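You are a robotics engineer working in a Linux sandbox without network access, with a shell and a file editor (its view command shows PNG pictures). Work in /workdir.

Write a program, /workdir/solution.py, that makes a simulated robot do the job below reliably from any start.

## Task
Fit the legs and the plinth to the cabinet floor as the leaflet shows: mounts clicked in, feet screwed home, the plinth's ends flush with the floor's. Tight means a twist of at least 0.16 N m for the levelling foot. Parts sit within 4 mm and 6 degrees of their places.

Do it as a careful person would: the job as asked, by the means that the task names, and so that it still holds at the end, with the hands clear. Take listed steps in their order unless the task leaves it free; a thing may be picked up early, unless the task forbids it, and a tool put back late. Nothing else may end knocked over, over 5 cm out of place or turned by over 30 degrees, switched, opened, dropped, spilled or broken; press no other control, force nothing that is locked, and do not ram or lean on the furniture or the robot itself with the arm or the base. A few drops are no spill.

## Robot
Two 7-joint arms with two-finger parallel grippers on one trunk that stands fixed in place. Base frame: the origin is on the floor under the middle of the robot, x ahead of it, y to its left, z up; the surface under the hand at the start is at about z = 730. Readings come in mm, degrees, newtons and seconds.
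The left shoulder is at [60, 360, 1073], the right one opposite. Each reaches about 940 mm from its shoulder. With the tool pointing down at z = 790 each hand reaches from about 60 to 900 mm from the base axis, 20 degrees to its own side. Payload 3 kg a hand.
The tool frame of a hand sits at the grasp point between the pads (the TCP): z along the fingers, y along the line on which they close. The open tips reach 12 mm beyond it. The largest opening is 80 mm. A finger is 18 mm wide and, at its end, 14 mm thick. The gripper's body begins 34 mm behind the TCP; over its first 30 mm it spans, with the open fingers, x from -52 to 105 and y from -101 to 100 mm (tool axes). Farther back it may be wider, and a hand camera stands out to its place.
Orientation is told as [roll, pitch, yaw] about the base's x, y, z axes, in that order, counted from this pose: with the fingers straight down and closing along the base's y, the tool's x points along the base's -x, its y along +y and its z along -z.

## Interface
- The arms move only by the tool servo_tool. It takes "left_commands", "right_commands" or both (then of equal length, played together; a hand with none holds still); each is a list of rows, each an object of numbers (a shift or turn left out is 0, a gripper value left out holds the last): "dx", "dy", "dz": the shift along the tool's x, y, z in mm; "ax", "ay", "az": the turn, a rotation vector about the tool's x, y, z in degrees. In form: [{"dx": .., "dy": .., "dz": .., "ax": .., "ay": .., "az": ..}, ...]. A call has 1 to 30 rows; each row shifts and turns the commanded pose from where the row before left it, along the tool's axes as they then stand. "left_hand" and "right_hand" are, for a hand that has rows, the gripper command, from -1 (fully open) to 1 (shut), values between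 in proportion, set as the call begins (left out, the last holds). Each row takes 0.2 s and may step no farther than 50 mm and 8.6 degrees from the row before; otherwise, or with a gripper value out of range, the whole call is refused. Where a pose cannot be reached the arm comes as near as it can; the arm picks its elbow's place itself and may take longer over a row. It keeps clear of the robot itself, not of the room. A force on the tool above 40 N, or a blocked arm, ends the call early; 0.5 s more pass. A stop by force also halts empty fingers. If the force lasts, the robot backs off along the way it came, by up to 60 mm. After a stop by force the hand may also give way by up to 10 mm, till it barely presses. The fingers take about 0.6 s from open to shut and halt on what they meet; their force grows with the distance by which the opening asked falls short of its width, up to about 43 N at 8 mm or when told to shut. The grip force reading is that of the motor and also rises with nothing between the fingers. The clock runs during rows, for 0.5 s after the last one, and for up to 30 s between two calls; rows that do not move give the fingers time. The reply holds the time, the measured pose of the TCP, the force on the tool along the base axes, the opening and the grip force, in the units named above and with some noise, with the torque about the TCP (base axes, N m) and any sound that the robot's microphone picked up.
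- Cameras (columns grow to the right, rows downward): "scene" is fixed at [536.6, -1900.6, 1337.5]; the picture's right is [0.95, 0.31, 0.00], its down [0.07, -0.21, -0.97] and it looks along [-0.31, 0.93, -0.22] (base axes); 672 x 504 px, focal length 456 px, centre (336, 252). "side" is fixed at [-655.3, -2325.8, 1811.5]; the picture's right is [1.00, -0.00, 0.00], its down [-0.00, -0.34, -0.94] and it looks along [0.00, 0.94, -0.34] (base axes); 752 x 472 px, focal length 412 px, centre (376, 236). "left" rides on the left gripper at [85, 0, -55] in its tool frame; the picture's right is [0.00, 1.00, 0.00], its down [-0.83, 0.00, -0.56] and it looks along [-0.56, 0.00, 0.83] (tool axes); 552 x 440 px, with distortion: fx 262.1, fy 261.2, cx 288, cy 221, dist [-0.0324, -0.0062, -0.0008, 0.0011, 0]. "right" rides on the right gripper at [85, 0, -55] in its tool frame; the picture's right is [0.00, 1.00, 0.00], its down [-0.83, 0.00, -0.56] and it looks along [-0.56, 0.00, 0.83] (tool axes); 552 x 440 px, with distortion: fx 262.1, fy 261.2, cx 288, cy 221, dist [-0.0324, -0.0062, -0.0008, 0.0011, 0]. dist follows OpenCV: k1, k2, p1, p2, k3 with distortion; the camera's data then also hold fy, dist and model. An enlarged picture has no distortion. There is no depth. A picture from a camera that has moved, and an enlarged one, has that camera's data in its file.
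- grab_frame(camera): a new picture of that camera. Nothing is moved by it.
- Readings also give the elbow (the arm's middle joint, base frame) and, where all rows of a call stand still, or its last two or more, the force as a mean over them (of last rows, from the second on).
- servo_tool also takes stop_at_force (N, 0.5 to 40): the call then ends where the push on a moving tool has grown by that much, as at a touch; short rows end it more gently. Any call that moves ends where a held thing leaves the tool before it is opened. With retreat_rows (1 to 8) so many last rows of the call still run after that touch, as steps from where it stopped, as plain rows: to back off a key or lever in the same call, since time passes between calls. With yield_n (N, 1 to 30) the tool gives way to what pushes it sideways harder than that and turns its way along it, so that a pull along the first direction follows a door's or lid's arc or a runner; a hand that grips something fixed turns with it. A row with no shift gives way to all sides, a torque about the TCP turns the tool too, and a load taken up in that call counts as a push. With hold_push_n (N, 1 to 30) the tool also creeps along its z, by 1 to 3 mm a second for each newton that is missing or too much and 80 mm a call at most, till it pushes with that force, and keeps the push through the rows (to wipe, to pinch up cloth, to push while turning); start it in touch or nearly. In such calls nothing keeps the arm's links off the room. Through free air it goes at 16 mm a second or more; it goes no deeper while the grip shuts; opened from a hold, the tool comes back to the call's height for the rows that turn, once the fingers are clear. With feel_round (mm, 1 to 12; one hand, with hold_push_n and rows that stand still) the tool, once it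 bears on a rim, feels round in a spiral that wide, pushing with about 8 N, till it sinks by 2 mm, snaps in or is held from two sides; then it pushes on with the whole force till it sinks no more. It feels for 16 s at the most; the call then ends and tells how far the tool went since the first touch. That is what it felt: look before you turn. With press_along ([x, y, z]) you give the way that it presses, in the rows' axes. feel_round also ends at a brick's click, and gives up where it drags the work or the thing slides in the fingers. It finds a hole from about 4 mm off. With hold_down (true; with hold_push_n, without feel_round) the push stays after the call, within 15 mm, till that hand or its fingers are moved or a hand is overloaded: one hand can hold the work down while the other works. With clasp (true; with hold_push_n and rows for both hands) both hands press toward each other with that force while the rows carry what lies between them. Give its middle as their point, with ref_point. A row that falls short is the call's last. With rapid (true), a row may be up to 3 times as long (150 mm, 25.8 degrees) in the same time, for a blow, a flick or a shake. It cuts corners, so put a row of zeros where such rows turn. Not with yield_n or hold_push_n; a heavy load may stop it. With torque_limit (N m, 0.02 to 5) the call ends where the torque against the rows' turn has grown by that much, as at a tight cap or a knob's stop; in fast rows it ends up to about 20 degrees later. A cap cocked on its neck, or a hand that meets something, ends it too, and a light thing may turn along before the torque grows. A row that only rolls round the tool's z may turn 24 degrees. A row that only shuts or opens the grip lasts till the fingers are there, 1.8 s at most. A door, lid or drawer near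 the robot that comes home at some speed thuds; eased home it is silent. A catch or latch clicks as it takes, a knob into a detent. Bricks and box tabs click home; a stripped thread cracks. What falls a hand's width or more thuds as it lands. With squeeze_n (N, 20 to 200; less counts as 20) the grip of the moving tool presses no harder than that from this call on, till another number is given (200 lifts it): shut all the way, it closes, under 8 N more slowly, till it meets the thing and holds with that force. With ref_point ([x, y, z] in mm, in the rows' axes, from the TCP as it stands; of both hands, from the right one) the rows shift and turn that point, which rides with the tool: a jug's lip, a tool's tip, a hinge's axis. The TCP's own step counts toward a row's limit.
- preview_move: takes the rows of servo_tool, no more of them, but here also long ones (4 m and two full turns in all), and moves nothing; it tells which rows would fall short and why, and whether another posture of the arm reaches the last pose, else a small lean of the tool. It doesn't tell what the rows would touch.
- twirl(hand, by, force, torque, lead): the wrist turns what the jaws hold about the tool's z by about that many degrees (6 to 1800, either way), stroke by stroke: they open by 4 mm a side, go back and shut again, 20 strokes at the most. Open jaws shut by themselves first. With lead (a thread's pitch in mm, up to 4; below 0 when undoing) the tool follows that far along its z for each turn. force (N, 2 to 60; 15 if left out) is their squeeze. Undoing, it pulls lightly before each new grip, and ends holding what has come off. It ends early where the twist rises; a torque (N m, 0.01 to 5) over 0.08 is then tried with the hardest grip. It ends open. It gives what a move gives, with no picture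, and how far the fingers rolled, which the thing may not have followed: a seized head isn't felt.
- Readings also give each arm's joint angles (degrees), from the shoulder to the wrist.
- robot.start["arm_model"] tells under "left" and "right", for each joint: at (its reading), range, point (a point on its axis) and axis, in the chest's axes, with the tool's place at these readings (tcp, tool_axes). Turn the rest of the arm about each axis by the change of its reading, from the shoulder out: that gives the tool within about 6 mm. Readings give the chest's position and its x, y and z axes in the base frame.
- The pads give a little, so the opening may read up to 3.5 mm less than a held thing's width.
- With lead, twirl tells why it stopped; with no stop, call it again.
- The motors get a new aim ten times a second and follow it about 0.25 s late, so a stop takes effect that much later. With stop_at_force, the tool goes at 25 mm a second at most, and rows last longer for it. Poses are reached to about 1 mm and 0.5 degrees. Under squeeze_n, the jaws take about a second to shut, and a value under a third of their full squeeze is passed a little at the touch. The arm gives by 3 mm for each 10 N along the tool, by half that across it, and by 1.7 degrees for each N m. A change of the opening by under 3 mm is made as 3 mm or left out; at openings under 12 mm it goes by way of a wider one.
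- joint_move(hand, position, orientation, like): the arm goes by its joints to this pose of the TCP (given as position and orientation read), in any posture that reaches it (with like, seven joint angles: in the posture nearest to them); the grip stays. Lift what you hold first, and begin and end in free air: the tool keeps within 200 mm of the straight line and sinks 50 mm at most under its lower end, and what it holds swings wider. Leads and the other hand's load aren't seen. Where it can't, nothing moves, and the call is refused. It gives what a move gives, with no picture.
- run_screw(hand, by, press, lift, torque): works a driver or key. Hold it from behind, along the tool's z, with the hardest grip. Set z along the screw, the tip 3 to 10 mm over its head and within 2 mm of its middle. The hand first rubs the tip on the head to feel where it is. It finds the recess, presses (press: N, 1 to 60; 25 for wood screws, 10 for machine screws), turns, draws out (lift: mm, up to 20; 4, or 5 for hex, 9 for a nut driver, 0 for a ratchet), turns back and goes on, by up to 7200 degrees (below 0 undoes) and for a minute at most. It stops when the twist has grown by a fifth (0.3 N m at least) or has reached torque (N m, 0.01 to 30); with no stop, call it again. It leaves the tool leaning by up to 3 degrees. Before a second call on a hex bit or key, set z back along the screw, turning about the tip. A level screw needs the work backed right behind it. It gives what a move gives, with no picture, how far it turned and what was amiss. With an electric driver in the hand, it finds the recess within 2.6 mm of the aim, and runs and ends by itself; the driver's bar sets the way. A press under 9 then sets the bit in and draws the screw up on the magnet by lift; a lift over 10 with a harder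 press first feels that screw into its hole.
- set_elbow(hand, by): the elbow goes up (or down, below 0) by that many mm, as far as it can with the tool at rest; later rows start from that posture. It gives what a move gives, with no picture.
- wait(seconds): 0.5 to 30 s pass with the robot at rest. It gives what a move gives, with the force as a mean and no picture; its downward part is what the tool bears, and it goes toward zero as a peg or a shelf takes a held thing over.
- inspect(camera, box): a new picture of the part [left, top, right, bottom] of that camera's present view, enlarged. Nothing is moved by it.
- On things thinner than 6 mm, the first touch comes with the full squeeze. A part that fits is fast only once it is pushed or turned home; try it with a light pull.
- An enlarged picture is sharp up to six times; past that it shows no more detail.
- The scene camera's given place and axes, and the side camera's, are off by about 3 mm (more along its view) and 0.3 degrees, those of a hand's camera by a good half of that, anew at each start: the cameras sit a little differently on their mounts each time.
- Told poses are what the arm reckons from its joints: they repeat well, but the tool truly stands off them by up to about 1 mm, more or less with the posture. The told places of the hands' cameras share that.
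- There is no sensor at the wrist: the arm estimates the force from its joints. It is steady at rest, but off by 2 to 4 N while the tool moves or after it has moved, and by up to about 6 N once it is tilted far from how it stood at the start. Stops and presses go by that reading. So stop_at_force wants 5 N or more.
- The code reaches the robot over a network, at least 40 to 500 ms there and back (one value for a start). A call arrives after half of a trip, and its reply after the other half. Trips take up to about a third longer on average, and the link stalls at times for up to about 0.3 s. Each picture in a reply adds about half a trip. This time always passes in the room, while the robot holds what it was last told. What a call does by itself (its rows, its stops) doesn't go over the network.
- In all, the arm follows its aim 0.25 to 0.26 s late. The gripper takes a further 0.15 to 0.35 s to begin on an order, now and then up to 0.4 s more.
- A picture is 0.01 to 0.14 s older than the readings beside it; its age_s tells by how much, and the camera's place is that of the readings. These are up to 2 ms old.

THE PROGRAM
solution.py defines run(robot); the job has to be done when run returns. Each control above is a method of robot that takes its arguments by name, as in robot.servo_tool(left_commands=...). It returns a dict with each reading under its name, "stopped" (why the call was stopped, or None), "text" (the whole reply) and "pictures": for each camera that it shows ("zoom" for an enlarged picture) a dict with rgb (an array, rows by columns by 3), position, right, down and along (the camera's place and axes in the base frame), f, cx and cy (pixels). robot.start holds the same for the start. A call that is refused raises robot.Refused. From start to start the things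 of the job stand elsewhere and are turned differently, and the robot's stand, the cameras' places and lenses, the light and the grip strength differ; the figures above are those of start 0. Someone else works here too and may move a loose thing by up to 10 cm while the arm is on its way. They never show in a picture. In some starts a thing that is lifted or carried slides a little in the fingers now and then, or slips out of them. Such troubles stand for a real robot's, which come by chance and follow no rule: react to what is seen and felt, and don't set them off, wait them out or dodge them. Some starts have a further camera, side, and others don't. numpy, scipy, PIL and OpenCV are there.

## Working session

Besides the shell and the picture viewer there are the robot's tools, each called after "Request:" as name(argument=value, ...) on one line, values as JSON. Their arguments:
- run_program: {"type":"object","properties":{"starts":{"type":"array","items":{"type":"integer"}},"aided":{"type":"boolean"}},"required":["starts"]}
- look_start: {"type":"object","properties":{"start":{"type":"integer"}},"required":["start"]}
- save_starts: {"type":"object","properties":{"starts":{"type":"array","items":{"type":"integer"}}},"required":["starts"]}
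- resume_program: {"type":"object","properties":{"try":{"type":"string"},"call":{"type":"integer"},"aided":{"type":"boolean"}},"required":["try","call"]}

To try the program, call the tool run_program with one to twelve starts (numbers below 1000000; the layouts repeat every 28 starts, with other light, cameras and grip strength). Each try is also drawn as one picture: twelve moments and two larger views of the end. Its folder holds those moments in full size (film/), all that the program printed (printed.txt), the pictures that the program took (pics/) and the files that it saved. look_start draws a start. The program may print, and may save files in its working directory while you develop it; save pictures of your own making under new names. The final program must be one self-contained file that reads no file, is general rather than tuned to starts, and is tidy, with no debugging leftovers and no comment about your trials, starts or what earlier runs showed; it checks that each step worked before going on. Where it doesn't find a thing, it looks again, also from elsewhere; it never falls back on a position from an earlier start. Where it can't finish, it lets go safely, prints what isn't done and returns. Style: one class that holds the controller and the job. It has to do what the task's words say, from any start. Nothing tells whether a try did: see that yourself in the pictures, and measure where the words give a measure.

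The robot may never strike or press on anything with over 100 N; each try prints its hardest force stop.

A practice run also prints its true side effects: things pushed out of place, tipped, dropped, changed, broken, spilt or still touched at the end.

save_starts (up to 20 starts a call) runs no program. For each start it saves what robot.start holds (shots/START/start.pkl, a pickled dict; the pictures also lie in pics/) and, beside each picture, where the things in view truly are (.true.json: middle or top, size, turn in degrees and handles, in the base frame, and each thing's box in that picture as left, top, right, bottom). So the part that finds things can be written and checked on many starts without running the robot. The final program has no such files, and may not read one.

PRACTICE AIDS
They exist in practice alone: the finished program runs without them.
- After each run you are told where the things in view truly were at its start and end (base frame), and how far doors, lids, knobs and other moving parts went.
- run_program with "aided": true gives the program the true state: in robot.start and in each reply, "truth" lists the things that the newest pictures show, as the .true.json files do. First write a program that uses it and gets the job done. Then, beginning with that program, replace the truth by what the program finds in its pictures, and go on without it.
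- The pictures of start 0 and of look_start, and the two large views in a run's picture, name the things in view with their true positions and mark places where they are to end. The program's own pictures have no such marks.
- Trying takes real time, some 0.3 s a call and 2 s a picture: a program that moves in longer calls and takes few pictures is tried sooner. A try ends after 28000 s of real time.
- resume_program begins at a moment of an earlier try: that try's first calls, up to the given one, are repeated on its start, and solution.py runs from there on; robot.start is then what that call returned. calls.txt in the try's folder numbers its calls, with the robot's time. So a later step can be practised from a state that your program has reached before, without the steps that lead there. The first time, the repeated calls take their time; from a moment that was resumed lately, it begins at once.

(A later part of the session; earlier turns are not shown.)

```bash
cd /workdir && cat dev/p1_geom.py dev/p2_models.py
```

```text
"""Fits leg mounts, plinth clips, legs, levelling feet and the plinth to a cabinet floor.

Lengths are in mm and poses are 4x4 matrices in the robot's base frame.
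"""
from contextlib import suppress
from functools import lru_cache
from itertools import islice, product
from types import SimpleNamespace as Record

import cv2
import numpy as np
from scipy import ndimage
from scipy.spatial.transform import Rotation

X, Y, Z = np.eye(3)


# ---------------------------------------------------------------- poses

def turn(axis, degrees):
    return cv2.Rodrigues(np.radians(degrees) * np.asarray(axis, float))[0]


def pose(rotation=np.eye(3), position=(0, 0, 0)):
    out = np.eye(4)
    out[:3, :3], out[:3, 3] = rotation, position
    return out


def inverse(frame):
    return pose(frame[:3, :3].T, -frame[:3, :3].T @ frame[:3, 3])


def apply(frame, points):
    return np.asarray(points, float) @ frame[:3, :3].T + frame[:3, 3]


def shifted(frame, by):
    return pose(frame[:3, :3], frame[:3, 3] + by)


def turned(frame, rotation, about):
    """A pose turned, in the axes that it is given in, about one of its own points."""
    return pose(rotation @ frame[:3, :3], apply(frame, about) - rotation @ frame[:3, :3] @ about)


def unit(vector):
    return vector / np.maximum(np.linalg.norm(vector, axis=-1, keepdims=True), 1e-9)


def turn_between(first, second):
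    """Rotation vector (degrees, base axes) from one pose's orientation to another's."""
    return Rotation.from_matrix(second[:3, :3] @ first[:3, :3].T).as_rotvec(degrees=True)


def distance(first, second):
    return float(np.linalg.norm(first[:3, 3] - second[:3, 3]))


def angle(first, second):
    return float(np.degrees(np.arccos(np.clip(((first[:3, :3] * second[:3, :3]).sum() - 1) / 2, -1, 1))))


def lean(frame):
    """Degrees between a pose's z axis and straight up."""
    return float(np.degrees(np.arccos(np.clip(frame[2, 2], -1, 1))))


def heading(vector):
    return float(np.degrees(np.arctan2(vector[1], vector[0])))


def wrapped(degrees, period=360):
    return (degrees + period / 2) % period - period / 2


# ---------------------------------------------------------------- shapes

def circle(radius, x=0.0, y=0.0, sides=32):
    angles = np.arange(sides) * 2 * np.pi / sides
    return np.c_[x + radius * np.cos(angles), y + radius * np.sin(angles)]


def rectangle(x0, x1, y0, y1):
    return np.array([[x0, y0], [x1, y0], [x1, y1], [x0, y1]], float)


def square(side):
    return rectangle(-side / 2, side / 2, -side / 2, side / 2)


def rounded_square(side, radius):
    angles = np.radians(np.linspace(0, 90, 5))
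    corner = side / 2 - radius + radius * np.c_[np.cos(angles), np.sin(angles)]
    return np.vstack([corner @ turn(Z, 90 * k)[:2, :2].T for k in range(4)])


def prism(outline, bottom, top, holes=(), soft=False):
    """An upright convex prism with holes in its top. Soft edges only count as outlines."""
    along = unit(np.roll(outline, -1, 0) - outline)
    walls = np.c_[along[:, 1], -along[:, 0], np.zeros(len(outline))]
    lower, upper = (np.c_[outline, np.full(len(outline), z)] for z in (bottom, top))
    edges = []
    for i in range(len(outline)):
        j = (i + 1) % len(outline)
        edges.append((upper[i], upper[j], Z, walls[i], soft))
        edges.append((lower[i], lower[j], -Z, walls[i], soft))
        edges.append((lower[j], upper[j], walls[i], walls[j], soft or len(outline) > 4))
    for hole in holes:
        rim = np.c_[hole, np.full(len(hole), top)]
        for a, b in zip(rim, np.roll(rim, -1, 0)):
            edges.append((a, b, Z, np.cross(Z, unit(b - a)), soft))
    offsets = np.r_[(walls * lower).sum(1), top, -bottom]
    return Record(corners=np.vstack([lower, upper]), normals=np.vstack([walls, Z, -Z]), offsets=offsets, edges=edges)


def rod(radius, x, bottom, top):
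    """An upright cylinder of which only the sides count as edges."""
    solid = prism(circle(radius, x, sides=16), bottom, top)
    solid.edges = solid.edges[2::3]
    return solid


def shape(*solids, spacing=2.0, most=100):
    """Solids joined to one body, with points along its edges for matching and over its skin for clearance."""
    rows, skin = [], []
    for solid in solids:
        for a, b, face, other, outline_only in solid.edges:
            count = int(np.clip(np.linalg.norm(b - a) / spacing + 0.37, 1, most))
            for share in (np.arange(count) + 0.5) / count:
                rows.append(np.r_[a + share * (b - a), unit(b - a), face, other, outline_only])
        skin.append(solid.corners)
    rows = np.array(rows)
    skin = np.vstack(skin + [rows[:, :3]])
    skin = skin[np.unique(np.round(skin / 4), axis=0, return_index=True)[1]]
    corners = np.vstack([solid.corners for solid in solids])
    return Record(solids=solids, points=rows[:, :3], tangents=rows[:, 3:6], faces=rows[:, 6:9], others=rows[:, 9:12],
                  outline_only=rows[:, 12] > 0, skin=skin, corners=corners,
                  middle=(corners.min(0) + corners.max(0)) / 2)


def hidden(solids, points, eye, grow=-0.1):
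    """Which points lie behind or inside the solids, seen from the eye."""
    out = np.zeros(len(points), bool)
    for solid in solids:
        outside = points @ solid.normals.T - (solid.offsets + grow)
        rate = (eye - points) @ solid.normals.T
        crossing = -outside / np.where(np.abs(rate) < 1e-9, 1e-9, rate)
        enters = np.where(rate < -1e-9, crossing, 0).max(1).clip(0)
        leaves = np.where(rate < -1e-9, 1, crossing).min(1).clip(None, 1)
        out |= enters < leaves
    return out


# ---------------------------------------------------------------- pictures

def make_view(picture):
    """A picture without distortion, its camera's pose (x right, y down, z along) and what stands in front of it."""
    axes = Rotation.from_matrix(np.c_[picture["right"], picture["down"], picture["along"]]).as_matrix()
    fx, fy = picture["f"], picture.get("fy", picture["f"])
    lens = np.array([[fx, 0, picture["cx"] - 0.5], [0, fy, picture["cy"] - 0.5], Z])
    rgb = np.asarray(picture["rgb"])
    size = rgb.shape[1::-1]
    if np.any(picture.get("dist", 0)):
        maps = cv2.initUndistortRectifyMap(lens, np.array(picture["dist"], float), None, lens, size, cv2.CV_32FC1)
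        rgb = cv2.remap(rgb, *maps, cv2.INTER_CUBIC, borderMode=cv2.BORDER_REPLICATE)
    return Record(rgb=rgb, pose=pose(axes, picture["position"]), lens=lens, size=np.array(size),
                  blurred={}, blockers=[])


def project(view, points):
    local = apply(inverse(view.pose), np.atleast_2d(points))
    return (local[:, :2] / np.maximum(local[:, 2:], 1.0)).clip(-3, 3) * np.diag(view.lens)[:2] + view.lens[:2, 2]


def in_picture(view, pixels, border=2):
    return ((pixels >= border) & (pixels <= view.size - 1 - border)).all(1)


def blocked(view, points):
    out = np.zeros(len(points), bool)
    for body, at in view.blockers:
        back = inverse(at)
        out |= hidden(body.solids, apply(back, points), apply(back, view.pose[:3, 3]), grow=0.6)
    return out


def log_image(view, step=1):
    if step not in view.blurred:
        view.blurred[step] = np.log(cv2.GaussianBlur(view.rgb.astype(np.float32), (0, 0), 0.8 * step) + 14)
    return view.blurred[step]


def sample(image, pixels):
    return cv2.remap(image, pixels.astype(np.float32), None, cv2.INTER_LINEAR, borderMode=cv2.BORDER_REPLICATE)


def edge_marks(image, faint):
    """An image's edges as the cosine and sine of twice their direction, so that crossing edges cancel."""
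    gx, gy = cv2.Sobel(image, -1, 0, 1), cv2.Sobel(image, -1, 1, 0)
    xx, yy, xy = (cv2.GaussianBlur(cv2.transform(item, np.ones((1, 3))), (0, 0), 0.7)
                  for item in (gx * gx, gy * gy, gx * gy))
    return np.stack([yy - xx, -2 * xy]) / (cv2.dilate(xx + yy, np.ones((3, 3))) + faint)


def visible_edges(view, body, at):
    """The indices of the body's edge points that the picture should show."""
    eye = apply(inverse(at), view.pose[:3, 3])
    facing, other = (((eye - body.points) * normals).sum(1) > 0 for normals in (body.faces, body.others))
    index = np.flatnonzero(np.where(body.outline_only, facing ^ other, facing | other))
    index = index[in_picture(view, project(view, apply(at, body.points[index])), 3)]
    index = index[~hidden(body.solids, body.points[index], eye)]
    return index[~blocked(view, apply(at, body.points[index]))]


def edge_stencil(view, body, at):
    """The pixels of the body's visible edges, and their directions in the form of edge marks."""
    index = visible_edges(view, body, at)[::2]
    points = apply(at, body.points[index])
    pixels = project(view, points)
    along = project(view, points + 0.1 * body.tangents[index] @ at[:3, :3].T) - pixels
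    doubled = 2 * np.arctan2(along[:, 0], along[:, 1])
    return pixels, np.float32([np.cos(doubled), np.sin(doubled)]) / (len(index) + 20)


def slides(view, body, starts, spread):
    """The starts, shifted to where the picture matches their edges, best first. Spread: covariance of the shift."""
    shown = body.points[visible_edges(view, body, starts[0])]
    if len(shown) < 3:
        return starts
    centre = apply(starts[0], shown.mean(0))
    rates = (project(view, centre + np.eye(3)) - project(view, centre)).T
    step = int(np.clip(0.7 * np.linalg.norm(rates, 2) + 0.5, 1, 4))
    lateral = rates @ spread @ rates.T / step ** 2
    reach = int(min(3.5 * np.sqrt(lateral.diagonal().max()) + 1, 45))
    offsets = np.mgrid[-reach:reach + 1, -reach:reach + 1][::-1].transpose(1, 2, 0)
    likely = np.exp(-0.01 * (offsets @ np.linalg.inv(lateral) * offsets).sum(2))
    marks = np.pad(edge_marks(log_image(view, step)[::step, ::step].copy(), 0.04), ((0, 0), (reach,) * 2, (reach,) * 2))
    windows = np.lib.stride_tricks.sliding_window_view(marks, likely.shape, (1, 2))
    ray, found = unit(centre - view.pose[:3, 3]), [(0, starts[0])]
    deeper = 1.5 * ray / np.sqrt(ray @ np.linalg.solve(spread, ray))
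    for start in (shifted(start, k * deeper) for start in starts for k in ((0, 1, -1) if deeper @ ray > 3 else (0,))):
        pixels, stencil = edge_stencil(view, body, start)
        columns, rows = np.int32(pixels / step).T
        merit = np.einsum("ij,ijkl->kl", stencil, windows[:, rows, columns]) * likely
        peaks = (merit == ndimage.maximum_filter(merit, 5)) & (merit > 0.75 * merit.max())
        found += [(value, shifted(start, spread @ rates.T @ np.linalg.solve(lateral, offset) / step))
                  for value, offset in zip(merit[peaks], offsets[peaks])]
    return [start for _, start in sorted(found, key=lambda each: -each[0])]


def match_edges(view, body, at, reach):
    """For the body's visible edge points: how far (mm, across the edge) the picture shows an edge, and how clearly."""
    index = visible_edges(view, body, at)
    if len(index) < 3:
        return None
    points, tangents = apply(at, body.points[index]), body.tangents[index] @ at[:3, :3].T
    across = unit(np.cross(points - view.pose[:3, 3], tangents))
    pixels = project(view, points)
    along = unit(project(view, points + 0.1 * tangents) - pixels)
    normal = along[:, ::-1] * [1, -1]
    scale = ((project(view, points + 0.1 * across) - pixels) * normal).sum(1) / 0.1
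    normal, scale = normal * np.sign(scale)[:, None], np.abs(scale).clip(1e-3)
    span = max(reach * np.median(scale), 2.0)
    step = 1 if span < 12 else 2 if span < 26 else 4
    offsets = np.arange(-int(span / step) - 3, int(span / step) + 4) * step
    lines = pixels[:, None] + offsets[None, :, None] * normal[:, None]
    profile = sum(sample(log_image(view, step), lines + k * step * along[:, None]) for k in (-1.5, 0, 1.5)) / 3
    slope = np.linalg.norm(profile[:, 2:] - profile[:, :-2], axis=2) / np.sqrt(3)
    before, here, after = slope[:, :-2], slope[:, 1:-1], slope[:, 2:]
    merit = (here >= before) * (here >= after) * here / (here + 0.12) * np.exp(-(offsets[2:-2] / span) ** 2)
    rows, best = np.arange(len(index)), merit.argmax(1)
    before, here, after = before[rows, best], here[rows, best], after[rows, best]
    between = 0.5 * (after - before) / np.maximum(2 * here - before - after, 1e-6)
    peak = offsets[2:-2][best] + step * between.clip(-1, 1)
    return Record(index=index, points=points, across=across, miss=peak / scale, grain=1 / np.median(scale),
                  clarity=here ** 2 / (here ** 2 + 0.045 ** 2) * (merit[rows, best] > 0))


def edge_terms(found, about, reach):
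    """Rows, residuals and robust weights of the least squares problem for a small turn about a point and a shift."""
    rows = np.c_[np.cross(found.points - about, found.across) * np.pi / 180, found.across]
    spread = max(reach / 3, 0.6 * found.grain)
    weight = found.clarity / (1 + (found.miss / spread) ** 2) ** 2 / max(spread, 0.3) ** 2
    return rows, found.miss, weight


def fit_pose(views, body, start, slack, reaches=(4, 3, 2, 2, 1.2, 0.8, 0.6), axes=np.eye(3)):
    """Moves a body till its edges lie on the pictures'. Slack: expected error of the start about and along the axes."""
    at, about = start, apply(start, body.middle)
    both = np.kron(np.eye(2), axes)
    prior = both @ np.diag(1 / np.square(slack)) @ both.T
    for reach in reaches:
        centre = apply(at, body.middle)
        matrix, vector = prior.copy(), -prior @ np.r_[turn_between(start, at), centre - about]
        for view in views:
            found = match_edges(view, body, at, reach)
            if found:
                rows, miss, weight = edge_terms(found, centre, reach)
                matrix += (rows.T * weight) @ rows
                vector += (rows.T * weight) @ miss
        step = np.linalg.solve(matrix, vector)
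        rotation = Rotation.from_rotvec(step[:3], degrees=True).as_matrix() @ at[:3, :3]
        at = pose(rotation, centre + step[3:] - rotation @ body.middle)
    return at


def edge_score(views, body, at, within=0.6):
    """The share of the body's visible edges that the pictures confirm."""
    marks = []
    for view in views:
        found = match_edges(view, body, at, 1.5 * within)
        if found:
            marks.append(found.clarity * np.exp(-(found.miss / max(within, found.grain)) ** 2))
    marks = np.concatenate(marks or [[]])
    return float(marks.sum() / max(len(marks), 25))


# ---------------------------------------------------------------- the things and the hand

TABLE = 730.0
FLOOR_TOP = TABLE + 26
SEATS = [(55, -112), (55, 112), (-40, -112), (-40, 112)]
FRONT = (2, 3)
NEEDED = {"mount": 4, "clip": 2, "leg": 4, "foot": 4}
PLATE, LEG_LENGTH, CHANNEL = 3.0, 77.5, 37.2

SOCKET = prism(rounded_square(51.9, 5.7), 0.1, 2.9, soft=True), prism(square(30.15), 3, 24, [square(22.7)])
SHAPES = {
    "mount": shape(*SOCKET, *(prism(circle(3.9, x, sides=12), -10.6, 0, soft=True) for x in (-16, 16))),
    "seated mount": shape(*SOCKET),
    "clip": shape(prism(square(37.4), 0, 18, [square(31)]), prism(rectangle(18, 30, -6, 6), 0, 17.95, soft=True),
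                  prism(rectangle(29.2, 31.6, -15.85, 15.85), 0, 33.6, soft=True),
                  prism(rectangle(42.9, 45.4, -15.85, 15.85), 0, 17.6, soft=True),
                  prism(rectangle(31, 43.5, -15.8, 15.8), 0, 3.1, soft=True)),
    "leg": shape(prism(rounded_square(22.1, 1.0), 0, 20.8, soft=True),
                 prism(circle(14.55), 20.8, LEG_LENGTH, [circle(10.28)]), spacing=1.4),
    "foot": shape(prism(circle(22.9, sides=48), 0, 15.7), prism(circle(8.8, sides=16), -13, 0, soft=True)),
    "floor": shape(prism(rectangle(-90, 90, -150, 150), -8, 0,
                         [circle(4.25, x, y + dy, 24) for x, y in SEATS for dy in (-16, 16)], soft=True), spacing=4),
    "plinth": shape(prism(rectangle(-5, 5, -150, 150), 0, 85), spacing=4),
    "stand": shape(prism(rectangle(-5, 5, -150, 150), 0, 85),
                   *(prism(rectangle(x, x + 12.5, -100.5, 100.5), -6, 14.5) for x in (-18, 5.5)), spacing=1.3, most=40),
    "mount board": shape(prism(rectangle(-80, 80, -85, 85), 0, 18), spacing=5),
    "leg board": shape(prism(rectangle(-130, 130, -75, 75), 0, 20), spacing=5),
    "leaflet": shape(prism(rectangle(0, 340, -210, 210), -1, 0, soft=True), spacing=6),
}
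JIG = shape(prism(rectangle(-104, 104, -164, 164), -26, -5), spacing=50)
PEGS = shape(rod(3.9, -16, -9.5, -3), rod(3.9, 16, -9.5, -3), spacing=0.4)
RAILS = shape(prism(rectangle(-20, 20, -102, 102), -6, 16), spacing=50)

# The share of a thing's edges that a close picture has to confirm for it to count as seen, and as seen for sure.
SEEN = {"mount": 0.5, "clip": 0.55, "leg": 0.5, "foot": 0.4, "floor": 0.6, "plinth": 0.5}
SURE = {"mount": 0.7, "clip": 0.75, "leg": 0.65, "foot": 0.6, "floor": 0.8, "plinth": 0.7}

# How each thing may lie: its turn from upright, the yaw after which it looks the same, the steps to try and a weight.
RESTS = {
    "mount": [(turn(X, 0), 90, 10, 1), (turn(X, 27), 360, 15, 0.95), (turn(X, 118), 360, 15, 0.85),
              (turn(Y, 118), 360, 15, 0.85), (turn(X, 180), 90, 15, 0.85)],
    "clip": [(turn(X, 0), 360, 10, 1), (turn(X, 90), 360, 15, 0.85), (turn(X, -90), 360, 15, 0.85),
             (turn(Y, 90), 360, 15, 0.85), (turn(Y, -90), 360, 15, 0.85), (turn(Y, 131), 360, 15, 0.85),
             (turn(Y, -162), 360, 15, 0.85)],
    "leg": [(turn(X, 0), 90, 90, 1), (turn(X, 90), 360, 10, 0.95), (turn(X, 180), 90, 30, 0.85)],
    "foot": [(turn(X, 0), 360, 360, 1), (turn(X, 39), 360, 20, 0.95), (turn(X, 90), 360, 15, 0.85),
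             (turn(X, 180), 360, 360, 0.85)],
    "floor": [(turn(X, 0), 360, 2, 1)],
    "stand": [(turn(X, 0), 180, 1, 1)],
    "mount board": [(turn(X, 0), 180, 2, 1)],
    "leg board": [(turn(X, 0), 180, 2, 1)],
    "leaflet": [(turn(Z, -25) @ turn(Y, -57), 50, 1, 1)],
}

DOWN = np.diag([-1.0, 1.0, -1.0])
CAMERA = pose(np.c_[Y, [-0.8269, 0, -0.5624], [-0.5624, 0, 0.8269]], [85, 0, -55])
HANDS = ("left", "right")
ROW_KEYS = ("dx", "dy", "dz", "ax", "ay", "az")
SIDE = {"left": 1, "right": -1}
OTHER = {"left": "right", "right": "left"}


def finger_boxes(gap):
    """The fingers in the tool's frame, as rows of x0, x1, y0, y1, z0, z1."""
    half = gap / 2
    boxes = np.array([[-9, 9, half, half + 14, -6, 12], [-10, 10, half + 7, half + 21, -16, -6],
                      [-11, 11, half + 11, half + 27, -34, -16]])
    return np.vstack([boxes, boxes[:, [0, 1, 3, 2, 4, 5]] * [1, 1, -1, -1, 1, 1]])


PALM_BOXES = np.array([[-19, 19, -103, 103, -70, -34], [-28, 28, -103, 103, -150, -70], [-54, -19, -18, 18, -84, -45],
                       [72, 110, -15, 15, -85, -47], [19, 80, -8, 8, -100, -70]], float)


def box_body(boxes):
    return Record(solids=[prism(rectangle(*box[:4]), *box[4:]) for box in boxes])


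def tool_pose(position, yaw=0.0, tilt=(0, 0, 0)):
    """The tool pointing down, turned by yaw and then leant by a level rotation vector."""
    return pose(turn(tilt, 1) @ turn(Z, yaw) @ DOWN, position)


def yaw_and_tilt(tool):
    x, y, z = tool[:3, 2]
    tilt = unit(np.array([y, -x, 0])) * np.degrees(np.arctan2(np.hypot(x, y), -z))
    return heading(turn(tilt, -1) @ -tool[:3, 0]), tilt


def viewpoint(target, away, slope, bearing, facing_back=False):
    """The tool pose whose camera looks at a point from that far, down that slope and along that bearing."""
    pitch = 55.8 - slope if not facing_back else 124.2 - slope
    tool = tool_pose((0, 0, 0), bearing + 180 * facing_back, -pitch * turn(Z, bearing) @ Y)
    camera = tool @ CAMERA
    return shifted(tool, target - away * camera[:3, 2] - camera[:3, 3])
```

```bash
cd /workdir && cat dev/p3_find.py dev/p4_plan.py
```

```text
# ---------------------------------------------------------------- finding things

CELL, LAYER = 2.0, 4.0
GRID_X, GRID_Y = np.arange(-60, 1360, CELL), np.arange(-1040, 1040, CELL)


def cells(points):
    """Row and column of the grid under each point."""
    index = np.round((np.atleast_2d(points)[:, :2] - [GRID_X[0], GRID_Y[0]]) / CELL).astype(int)
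    return tuple(index.clip(0, [len(GRID_X) - 1, len(GRID_Y) - 1]).T)


def zone(centre, x0, x1, y0, y1):
    """The cells of the grid, short of its borders, within a rectangle that is counted from a centre."""
    x, y = GRID_X[:, None] - centre[0], GRID_Y - centre[1]
    return (x > x0) & (x < x1) & (y > y0) & (y < y1) & (np.abs(GRID_X[:, None] - 650) < 470) & (np.abs(GRID_Y) < 780)


def footprint(corners, grow=0):
    """The cells of the grid under a convex body."""
    out = np.zeros((len(GRID_X), len(GRID_Y)), np.uint8)
    outline = cv2.convexHull(np.int32(np.c_[cells(corners)[::-1]]))
    cv2.fillConvexPoly(out, outline, 1)
    cv2.polylines(out, [outline], True, 1, 1 + grow)
    return out > 0


def sighted(kind, at, score):
    """A thing as it is first seen."""
    return Record(kind=kind, pose=at, score=score, pegs_known=False, studied=False, moves=0)


def placed(things):
    return [(SHAPES[thing.kind], thing.pose) for thing in things]


def corners(thing):
    return apply(thing.pose, SHAPES[thing.kind].corners)


def middle(thing):
    return apply(thing.pose, SHAPES[thing.kind].middle)


def apart(first, second):
    """The level distance between two points."""
    return float(np.hypot(first[0] - second[0], first[1] - second[1]))


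def resting(kind, rotation, spot, level):
    """The pose of a thing that lies turned like this with its middle over a spot."""
    body = SHAPES[kind]
    return pose(rotation, np.r_[spot[:2] - (rotation @ body.middle)[:2], level - (body.corners @ rotation[2]).min()])


def uprighted(kind, at):
    """A pose that leans only by the error of its fit, set straight."""
    if lean(at) > 5:
        return at
    rotation, centre = turn(Z, heading(at[:3, 0])), SHAPES[kind].middle
    return pose(rotation, apply(at, centre) - rotation @ centre)


def silhouette(view, bodies, grow=0):
    """The pixels that these bodies cover."""
    covered = np.zeros(view.size[::-1], np.uint8)
    for body, at in bodies:
        for solid in body.solids:
            outline = cv2.convexHull(np.int32(8 * project(view, apply(at, solid.corners))))
            cv2.fillConvexPoly(covered, outline, 1, shift=3)
    return cv2.dilate(covered, np.ones((2 * grow + 1,) * 2)) if grow else covered


def clear_pixels(view, bodies):
    """How much each pixel counts: nothing where the hand or these bodies are, little where it looks aslant."""
    clear = cv2.erode(1 - silhouette(view, view.blockers + bodies), np.ones((7, 7)), borderValue=0)
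    pixels = np.dstack([*np.meshgrid(*map(np.arange, view.size)), np.ones(clear.shape)])
    steepness = -unit(pixels @ np.linalg.inv(view.lens).T) @ view.pose[2, :3]
    return np.float32(clear * np.clip((steepness - 0.55) / 0.3, 0, 1))


def laid_flat(view, image, box, height):
    """An image drawn onto a level plane, over a box (two slices) of the grid."""
    xs, ys = GRID_X[box[0]], GRID_Y[box[1]]
    plane = np.c_[CELL * Y, CELL * X, [xs[0], ys[0], height] - view.pose[:3, 3]]
    return cv2.warpPerspective(image, view.lens @ view.pose[:3, :3].T @ plane, (len(ys), len(xs)),
                               flags=cv2.INTER_LINEAR | cv2.WARP_INVERSE_MAP)


def edge_layers(views, covers):
    """A function that gives, for each level plane above the table, the edges on which the views agree there."""
    images = [(view, np.log(view.rgb.astype(np.float32) + 14), clear_pixels(view, covers)) for view in views]

    @lru_cache(maxsize=None)
    def layer(index):
        total = np.zeros((3, len(GRID_X), len(GRID_Y)), np.float32)
        for view, image, clear in images:
            (top, bottom), (left, right) = cells(view.pose[:3, 3] + [[-640], [640]])
            box = np.s_[top:bottom + 1, left:right + 1]
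            flat, weight = (laid_flat(view, item, box, TABLE + index * LAYER) for item in (image, clear))
            total[(slice(None), *box)] += *edge_marks(flat, 0.15) * weight, weight
        return total[:2] / (total[2] + 0.2)

    return layer


def match_from_above(layer, kind, at, box):
    """How well a thing's edges, as seen from above, are there when it is shifted to each cell of a box."""
    body, up = SHAPES[kind], at[2, :3]
    facing, other = (normals @ up > 0.03 for normals in (body.faces, body.others))
    index = np.flatnonzero(np.where(body.outline_only, facing ^ other, facing | other)
                           & (np.abs(body.tangents @ up) < 0.86) & (apply(at, body.points)[:, 2] < TABLE + 120))
    index = index[~hidden(body.solids, body.points[index], 1e5 * up)][::2]
    points, tangents = apply(at, body.points[index]), body.tangents[index] @ at[:3, :3].T
    doubled = 2 * np.arctan2(tangents[:, 1], tangents[:, 0])
    marks = np.c_[np.cos(doubled), np.sin(doubled)]
    marks -= marks.mean(0) * (1 if kind in NEEDED else 0.5)
    marks = np.float32(marks / np.sqrt(len(marks) * np.square(marks).sum()))
    rows, columns = box
    total = np.zeros((rows.stop - rows.start, columns.stop - columns.start), np.float32)
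    for (i, j, k), mark in zip(np.round((points - TABLE * Z) / [CELL, CELL, LAYER]).astype(int), marks):
        window = layer(k)[:, rows.start + i:rows.stop + i, columns.start + j:columns.stop + j]
        total += mark[0] * window[0] + mark[1] * window[1]
    return total


def candidates(layer, kind, area, level, count, rests=None):
    """The best few places and poses for a kind of thing that rests on a level within an area of the grid."""
    box = ndimage.find_objects(area.astype(int))[0]
    best, chosen, poses = np.zeros(area[box].shape, np.float32), np.zeros(area[box].shape, int), []
    for rotation, period, step, weight in RESTS[kind][:rests]:
        for yaw in np.arange(0, period, step):
            poses.append(resting(kind, turn(Z, yaw) @ rotation, np.zeros(2), level))
            score = weight * match_from_above(layer, kind, poses[-1], box) * area[box]
            chosen[score > best] = len(poses) - 1
            best = np.maximum(best, score)
    peaks = np.argwhere((best == ndimage.maximum_filter(best, 25)) & (best > 0.1))
    things = [sighted(kind, shifted(poses[chosen[i, j]], [GRID_X[box[0]][i], GRID_Y[box[1]][j], 0]), best[i, j])
              for i, j in peaks]
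    return sorted(things, key=lambda thing: -thing.score)[:count]


def find_fixture(layer, views, kind, area, level):
    """The one thing of a large kind within an area, or None."""
    things = candidates(layer, kind, area, level, 4)
    slack, reaches = [0.01, 0.01, 1, 2, 2, 0.3], (4, 3, 3)
    if kind == "stand":
        things = [sighted(kind, thing.pose @ pose(position=(across, along, 0)), thing.score)
                  for thing in things[:2] for across in range(-20, 21, 4) for along in (-8, 0, 8)]
    if kind == "leaflet":
        slack, reaches = [1, 6, 3, 15, 25, 2], (24, 16, 12, 8, 6, 4, 3)
    for thing in things:
        thing.pose = fit_pose(views, SHAPES[kind], thing.pose, slack, reaches)
        thing.score *= edge_score(views, SHAPES[kind], thing.pose)
    return max((thing for thing in things if thing.score > 0.08), key=lambda thing: thing.score, default=None)


def thinned(things, rivals):
    """The things, best first, that have no more than so many better ones at their place."""
    kept = []
    for thing in sorted(things, key=lambda thing: -thing.score):
        if sum(apart(middle(thing), middle(other)) < 34 for other in kept) <= rivals:
            kept.append(thing)
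    return kept


def find_parts(views, wanted, grounds, covers, doubts):
    """What may be the wanted parts, likeliest first.

    Grounds hold an area, its level and how many ways to lie count there; doubts are finds that proved false.
    """
    layer = edge_layers(views, covers)
    found = [thing for kind in wanted for area, level, rests in grounds
             for thing in candidates(layer, kind, area, level, 12, rests)]
    for thing in found:
        thing.score *= 0.8 ** sum(kind == thing.kind and apart(spot, middle(thing)) < 15 for kind, spot in doubts)
    things = thinned(found, 1)[:2 * sum(wanted.values()) + 14]
    for thing in things:
        at = fit_pose(views, SHAPES[thing.kind], thing.pose, [1, 1, 8, 3, 3, 1], (5, 4, 3, 3))
        thing.pose = uprighted(thing.kind, at)
        thing.score *= np.sqrt(edge_score(views, SHAPES[thing.kind], at))
    winners = thinned(things, 0)
    for thing in things:
        thing.score = thing.score if any(thing is winner for winner in winners) else min(0.85 * thing.score, 0.16)
    return [thing for thing in thinned(things, 1) if thing.score > 0.07]


def emptied(view, things):
    """A view with these parts painted out."""
    rgb = cv2.inpaint(view.rgb, silhouette(view, placed(things), 6), 3, cv2.INPAINT_TELEA)
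    return Record(rgb=rgb, pose=view.pose, lens=view.lens, blurred={})


def novelty(view, empty):
    """For each pixel, from -1 to 1, how surely it shows something that a view from the same place didn't."""
    marks = np.c_[square(200) + view.pose[:2, 3], np.full(4, FLOOR_TOP)]
    warp = cv2.getPerspectiveTransform(*(np.float32(project(each, marks)) for each in (empty, view)))
    change = log_image(view) - cv2.warpPerspective(log_image(empty), warp, view.size, borderMode=cv2.BORDER_REPLICATE)
    change -= np.median(change, (0, 1))
    darker = -change.mean(2)
    tint = np.linalg.norm(change + darker[..., None], axis=2)
    sure = cv2.morphologyEx(np.maximum(tint / 0.11, darker / 0.45), cv2.MORPH_OPEN, np.ones((3, 3)))
    return np.clip(3 * sure - 3, -1, 1)


def shows_as_new(views, thing):
    """Whether the views show something new over most of a part's silhouette."""
    news = np.concatenate([view.news[silhouette(view, placed([thing])) > 0] for view in views])
    return news.sum() > 0.3 * np.abs(news).sum() + 50


def new_spots(views, area):
    """The few points above an area of the grid that most of the views show as new."""
    box, heights = ndimage.find_objects(area.astype(int))[0], TABLE + np.arange(12, 110, 8)
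    layers = [sum(laid_flat(view, view.news, box, z) for view in views)
              / (sum(laid_flat(view, np.abs(view.news), box, z) for view in views) + 0.7) * area[box] for z in heights]
    sure = ndimage.uniform_filter(np.array(layers), (2, 9, 9))
    peaks = np.argwhere((sure == ndimage.maximum_filter(sure, (2 * len(heights), 25, 25))) & (sure > 0.15))
    peaks = sorted(peaks, key=lambda peak: -sure[tuple(peak)])[:4]
    return [np.array([GRID_X[box[0]][i], GRID_Y[box[1]][j], heights[k]]) for k, i, j in peaks]


def any_turns(kind):
    """Turns of a part that are spread evenly over all the ways that it may lie; the plinth lies about lengthwise."""
    if kind == "plinth":
        return [turn(Z, yaw) @ turn(X, pitch) @ turn(Y, roll)
                for yaw, pitch, roll in product(range(-36, 37, 4), (0, -6, 6), range(-90, 90, 15))]
    count, period = 200, RESTS[kind][0][1]
    leans = np.degrees(np.arccos(np.linspace(1, -1, count)))
    return [turn(Z, 137.5 * index) @ turn(Y, leans[index]) @ turn(Z, spin)
            for index in range(count) for spin in np.arange(0, period, 360 if kind == "foot" else 22.5)]


def patch_round(view, image, spot, scale=1.0):
    """A view's image round a spot in pixels of 1.7 mm, and a smaller view for the stencils that slide over it."""
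    zoom = apply(inverse(view.pose), spot)[2] / view.lens[1, 1] / 1.7 / scale
    warp = np.c_[zoom * np.eye(3)[:, :2], [*(36 - zoom * project(view, spot)[0]), 1]]
    image = cv2.warpAffine(image, warp[:2] + [0, 0, 32], (136, 136), borderMode=cv2.BORDER_REPLICATE)
    return Record(image=image, pose=view.pose, lens=warp @ view.lens, size=np.array([72, 72]), blockers=[])


def any_poses(patches, kind, spot, stencil, scale=1.0):
    """A part near a spot in all its turns, best first by how well its stencils match the patches, with these merits."""
    body, offsets, found = SHAPES[kind], np.mgrid[-33:34:2.2, -33:34:2.2, -24:25:4].reshape(3, -1).T, []
    places, likely = spot + scale * offsets, np.exp(-np.square(offsets / 70).sum(1))
    shifts = [np.int32(np.round(project(patch, places)) - 4).clip(0, 64) @ [1, 65] for patch in patches]
    for rotation in any_turns(kind):
        at = pose(rotation, spot - rotation @ body.middle)
        merit = likely * sum(cv2.matchTemplate(patch.image, stencil(patch, body, at), cv2.TM_CCORR).ravel()[shift]
                             for patch, shift in zip(patches, shifts))
        merit[places[:, 2] - spot[2] + apply(at, body.corners)[:, 2].min() < TABLE - 7] = -np.inf
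        found.append((shifted(at, places[merit.argmax()] - spot), merit.max()))
    return sorted(found, key=lambda each: -each[1])


def stray(views, kind, spot):
    """A part near a spot, turned any way, whose silhouettes best cover what is new in the views."""
    patches = sorted((patch_round(view, view.news, spot) for view in views),
                     key=lambda patch: -np.abs(patch.image[44:92, 44:92]).sum())[:4]
    return sighted(kind, *any_poses(patches, kind, spot, lambda patch, *body: np.float32(silhouette(patch, [body])))[0])


def drawn_edges(patch, body, at):
    image, (pixels, stencil) = np.zeros((*patch.size, 2), np.float32), edge_stencil(patch, body, at)
    np.add.at(image, tuple(np.int32(np.round(pixels)).T[::-1]), stencil.T)
    return image


def free_fit(views, kind, spot, ground, scale=1.0):
    """Of all poses of a part near a spot and above the ground, the one that close views confirm best, and its score.

    The views disagree by a few mm, so each is scored after a small fit of its own.
    """
    body, fits = SHAPES[kind], []
    patches = [patch_round(view, log_image(view, 4 if scale == 1 else 2), spot, scale) for view in views]
    for patch in patches:
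        patch.image = np.dstack(edge_marks(patch.image, 0.04))
    for start, _ in any_poses(patches, kind, spot, drawn_edges, scale)[:30]:
        at = fit_pose(views, body, start, [15, 15, 15, 5, 5, 5], (7 * scale, 6 * np.sqrt(scale), 5, 4, 4, 3, 3))
        own = [fit_pose([view], body, at, [4, 4, 4, 2, 2, 2], (3, 3, 2, 2, 1.2, 0.8)) for view in views]
        skin = apply(at, body.skin)
        buried = np.mean(skin[:, 2] < ground[cells(skin)] - 5)
        covered = np.mean([blocked(view, skin) for view in views])
        score = np.mean([edge_score([view], body, each) for view, each in zip(views, own)])
        fits.append((at, score - buried - 0.4 * covered ** 2))
    return max(fits, key=lambda fit: fit[1])


def best_fit(views, kind, starts, slack, axes=np.eye(3), enough=0.85, tries=8):
    """The best pose, and its score, that the fits give from where these starts match the last of the pictures."""
    body, best = SHAPES[kind], (starts[0], 0.0)
    for start in slides(views[-1], body, starts, axes * np.square(slack[3:]) @ axes.T)[:tries]:
        at = fit_pose(views, body, start, slack, (3, 2, 2, 1.2, 1.2, 0.8, 0.6), axes)
        best = max(best, (at, edge_score(views, body, at)), key=lambda fit: fit[1])
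        if best[1] > enough:
            break
    return best

# ---------------------------------------------------------------- room for the hand

MARGINS = {14: 0.0, 8: 0.5, 4: 1.5, 2: 4.0}

# Where a part may be gripped firmly enough to fit it: a point, the closing line (None: any across its axis), the
# width and a cost.
FIRM_GRIPS = {
    "mount": [((0, 0, 14.5), axis, 30, 0) for axis in (X, Y)],
    "clip": [((0, 0, 9), Y, 37.4, 0)],
    "leg": [((0, 0, 66), None, 29, 0), ((0, 0, 48), None, 29, 0.7), ((0, 0, 32), None, 29, 1.5)],
    "foot": [((0, 0, 8), None, 46, 0)],
    "plinth": [((0, y, 69), X, 10, abs(y) / 20) for y in range(-120, 121, 20)],
}
# Where else it may be gripped only to move it.
ROUGH_GRIPS = {
    "mount": [(off * np.cross(Z, axis) + 1.5 * Z, axis, 52, 4 + abs(off) / 10)
              for axis in (X, Y) for off in (0, -16, 16)]
             + [((0, 0, -6), X, 40, 7)] + [((x, 0, -6), Y, 7.8, 7) for x in (-16, 16)],
    "clip": [((13.4, 0, 9), X, 64, 5), ((30.4, 0, 27), Y, 31.7, 5), ((44, 0, 9), Y, 31.7, 5)]
            + [((x, y, 9), Z, 18, 5) for x, y in ((-17, 0), (0, -17), (0, 17))],
    "leg": [((0, 0, 10), axis, 22, 4) for axis in (X, Y)],
    "foot": [((0, 0, -9), None, 17.6, 5)] + [((*point, 8), Z, 15.7, 5) for point in circle(19, sides=8)],
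}
SKEW = 14

# The leans at which a part may be let go on the table; from most of them it tips over into a more upright rest.
LEANS = {"mount": (0, 27, 45, 60, 105, 118), "clip": (0, 25, 45, 90), "leg": (0, 90), "foot": (0, 39, 55, 90, 100)}


def box_points(boxes, spacing):
    clouds = []
    for box in boxes:
        steps = [np.linspace(low, high, int((high - low) / spacing) + 2) for low, high in box.reshape(3, 2)]
        grid = np.stack(np.meshgrid(*steps), -1).reshape(-1, 3)
        clouds.append(grid[((grid == box[::2]) | (grid == box[1::2])).any(1)])
    return np.vstack(clouds)


@lru_cache(maxsize=None)
def finger_points(gap):
    return box_points(finger_boxes(gap), 4)


PALM = np.vstack([box_points(PALM_BOXES, 8)] + [np.c_[circle(46), np.full(32, z)] for z in range(-200, -105, 10)])
HULL = np.vstack([box_points(PALM_BOXES, 300), PALM[-320::4]])
BOWL = np.array([turn(Z, yaw) @ turn(Y, dip) @ X for dip in range(0, 91, 10) for yaw in range(0, 360, 10 + dip // 3)])


def headroom(tools):
    """How far above the table the hand, short of its fingers, is in one pose or in each of several."""
    return (tools[..., 2, :3] @ HULL.T).min(-1) + tools[..., 2, 3] - TABLE


def wrist_centre(tool, shoulder):
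    """Where the forearm ends: beside the tool's axis, on the side of the shoulder."""
    hub = tool[:3, 3] - 207 * tool[:3, 2]
    return hub + 88 * unit(shoulder - hub - (shoulder - hub) @ tool[:3, 2] * tool[:3, 2])


def wrist_bend(tool, reach):
    """How many degrees the tool points above the line of the forearm, with the elbow up and the wrist at that reach."""
    stretch = np.linalg.norm(reach)
    dip = np.degrees(np.arccos((393 ** 2 + stretch ** 2 - 327 ** 2) / (2 * 393 * stretch))) + 12
    above = turn(unit(np.array([-reach[1], reach[0], 0])), dip - 90) @ reach / stretch
    return np.degrees(np.arcsin(above @ tool[:3, 2]))


def arm_points(tool, shoulder):
    """Points on the hand behind the fingers, on the wrist and under the end of the forearm."""
    wrist = wrist_centre(tool, shoulder)
    inward = unit(unit(shoulder - wrist) + 0.15 * Z)
    across = unit(np.cross(tool[:3, 2], inward))
    centres = wrist + np.array([-45 * across, 0 * across, 45 * across, 60 * inward, 120 * inward])
    return np.vstack([apply(tool, PALM), (centres[:, None] + 56 * BOWL).reshape(-1, 3)])


def height_maps(centre, bodies):
    """The height of all that stands on the table, and the same grown sideways by each margin.

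    Beyond the workplace round the centre, the room counts as taken.
    """
    heights = np.where(np.abs(GRID_Y - centre[1]) > 600, TABLE + 240, TABLE) + 700 * (GRID_X[:, None] > centre[0] + 400)
    heights = heights.astype(np.float32)
    for body, at in bodies:
        for solid in body.solids:
            points = apply(at, solid.corners)
            rows, columns = cells(points)
            box = np.s_[rows.min():rows.max() + 1, columns.min():columns.max() + 1]
            top = np.full(heights[box].shape, points[:, 2].max())
            for normal, offset in zip(solid.normals @ at[:3, :3].T, solid.offsets):
                if normal[2] > 0.2:
                    rest = offset + normal @ at[:3, 3] - normal[0] * GRID_X[box[0], None] - normal[1] * GRID_Y[box[1]]
                    top = np.minimum(top, rest / normal[2])
            heights[box] = np.maximum(heights[box], top * footprint(points)[box])
    discs = {margin: cv2.getStructuringElement(cv2.MORPH_ELLIPSE, (margin + 1, margin + 1)) for margin in MARGINS}
    return {0: heights, **{margin: cv2.dilate(heights, disc) for margin, disc in discs.items()}}


def crowding(room, points):
    """The cost of the margin that these points keep from everything; endless if they keep none."""
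    under = cells(points)
    return next((cost for margin, cost in MARGINS.items() if (points[:, 2] > room[margin][under] + 1).all()), np.inf)


def closing_lines(thing, axis, skewed):
    """The directions, either way round, in which the fingers may close on a part: square to it or skewed."""
    rotation = thing.pose[:3, :3]
    if axis is not None:
        lines = [rotation @ axis, -rotation @ axis]
    else:
        level = unit(np.cross(rotation[:, 2], Z)) if 1 < lean(thing.pose) < 179 else rotation[:, 0]
        lines = [turn(rotation[:, 2], degrees) @ level for degrees in range(0, 360, 15)]
    if skewed:
        others = [other for other in rotation.T[2 * (axis is None):] if abs(other @ lines[0]) < 0.5]
        lines = [unit(line + np.tan(np.radians(skew)) * other)
                 for line in lines for other in others for skew in (-SKEW, SKEW)]
    return [line for line in lines if abs(line[2]) < 0.55]


def grasps(thing, most_slant):
    """The ways to grip a part: firm ones that far off its axis at most, or with None any.

    Back is the way out; spots are the places on the pads (tool x and z) where the grip may lie.
    """
    up, grips = thing.pose[:3, 2], [(*grip, True) for grip in FIRM_GRIPS[thing.kind]]
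    spots = [(0, z) for z in (0, 3, 6, 8.5, 11.5)]
    if most_slant is None:
        grips += [(*grip, False) for grip in ROUGH_GRIPS[thing.kind]]
        spots += [(7, 5), (-7, 5), (7, 10.5), (-7, 10.5)]
    for (point, axis, width, cost, firm), skewed in product(grips, (False, True)[:1 + (most_slant is None)]):
        for closing in closing_lines(thing, axis, skewed):
            back = unit(Z - closing[2] * closing)
            coaxial = np.degrees(np.arctan2(np.cross(back, up) @ closing, back @ up))
            for pitch in wrapped(coaxial, 7.5) + np.arange(-60, 61, 7.5):
                along = turn(closing, pitch) @ -back
                slant = np.degrees(np.arccos(np.clip(-along @ up, -1, 1)))
                tool = pose(np.c_[np.cross(closing, along), closing, along], apply(thing.pose, point))
                hides_seat = bool(most_slant) and thing.kind == "clip" and tool[:3, 0] @ thing.pose[:3, 0] > 0
                if slant <= (most_slant or 180) and headroom(tool) > -12:
                    yield Record(tool=tool, back=back, width=width + 5 * skewed, firm=firm and not skewed, spots=spots,
                                 cost=cost + 5 * skewed + 5 * hides_seat + 0.03 * slant + 4 * abs(closing[2]))


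def grips_cleanly(thing, tool, grasp):
    """Whether the hand comes down round a part, and closes, without touching it anywhere but at the grip."""
    points = np.vstack([finger_points(grasp.width + 2), finger_points(min(grasp.width + 14, 80)),
                        PALM[PALM[:, 2] > -60]])
    local = inverse(thing.pose)
    points = apply(local @ tool, points[np.linalg.norm(points, axis=1) < 90])
    return not hidden(SHAPES[thing.kind].solids, points, 1e5 * local[:3, :3] @ grasp.back, grow=0.8).any()


def straightenings(thing):
    """The turns in which a part may be let go on the table: ever less upright ones, and at last the present one."""
    rotation, now = thing.pose[:3, :3], lean(thing.pose)
    axes = [unit(np.cross(rotation[:, 2], Z))] if 5 < now < 172 else [rotation[:, 0], rotation[:, 1]]
    leans = [then for then in LEANS[thing.kind] if then < now - 20]
    return [[turn(axis, now - then) @ rotation for axis in axes] for then in leans] + [[rotation]]


def free_run(room, thing, way):
    """How far a part can slide along a level way before it meets something."""
    skin = apply(thing.pose, SHAPES[thing.kind].skin)
    buried = [np.sum(room[0][cells(skin + far * way)] > skin[:, 2] + 5) for far in range(0, 81, 5)]
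    return 5 * next((index for index, count in enumerate(buried[1:]) if count > buried[0] + 3), 16)


def shoves(thing, way, length):
    """The cost, start and run of each way to move a part with shut fingers: push it from behind or stroke its top."""
    skin, centre = apply(thing.pose, SHAPES[thing.kind].skin), middle(thing)
    low, top = np.sort(skin[:, 2])[[0, -1]]
    behind = centre + (((skin - centre) @ way).min() - 19) * way
    crest = skin[skin[:, 2] > top - 3]
    crest = crest.mean(0) + max(((crest - crest.mean(0)) @ way).max() - 9, 0) * way
    tilts = [0 * X] + [turn(Z, bearing) @ X * tilt for tilt in (30, 45) for bearing in range(0, 360, 30)]
    for yaw, tilt in product(range(0, 360, 30), tilts):
        tool = tool_pose((0, 0, 0), yaw, tilt)
        tips = apply(tool, finger_points(0))
        for height in (low + 6, centre[2], top - 10):
            yield (height - low) / 10, shifted(tool, np.r_[behind[:2], height + 12]), (length + 5) * way
        yield 8, shifted(tool, crest + 3 * Z - tips[tips[:, 2] < tips[:, 2].min() + 1].mean(0)), 28 * way - 15 * Z
```

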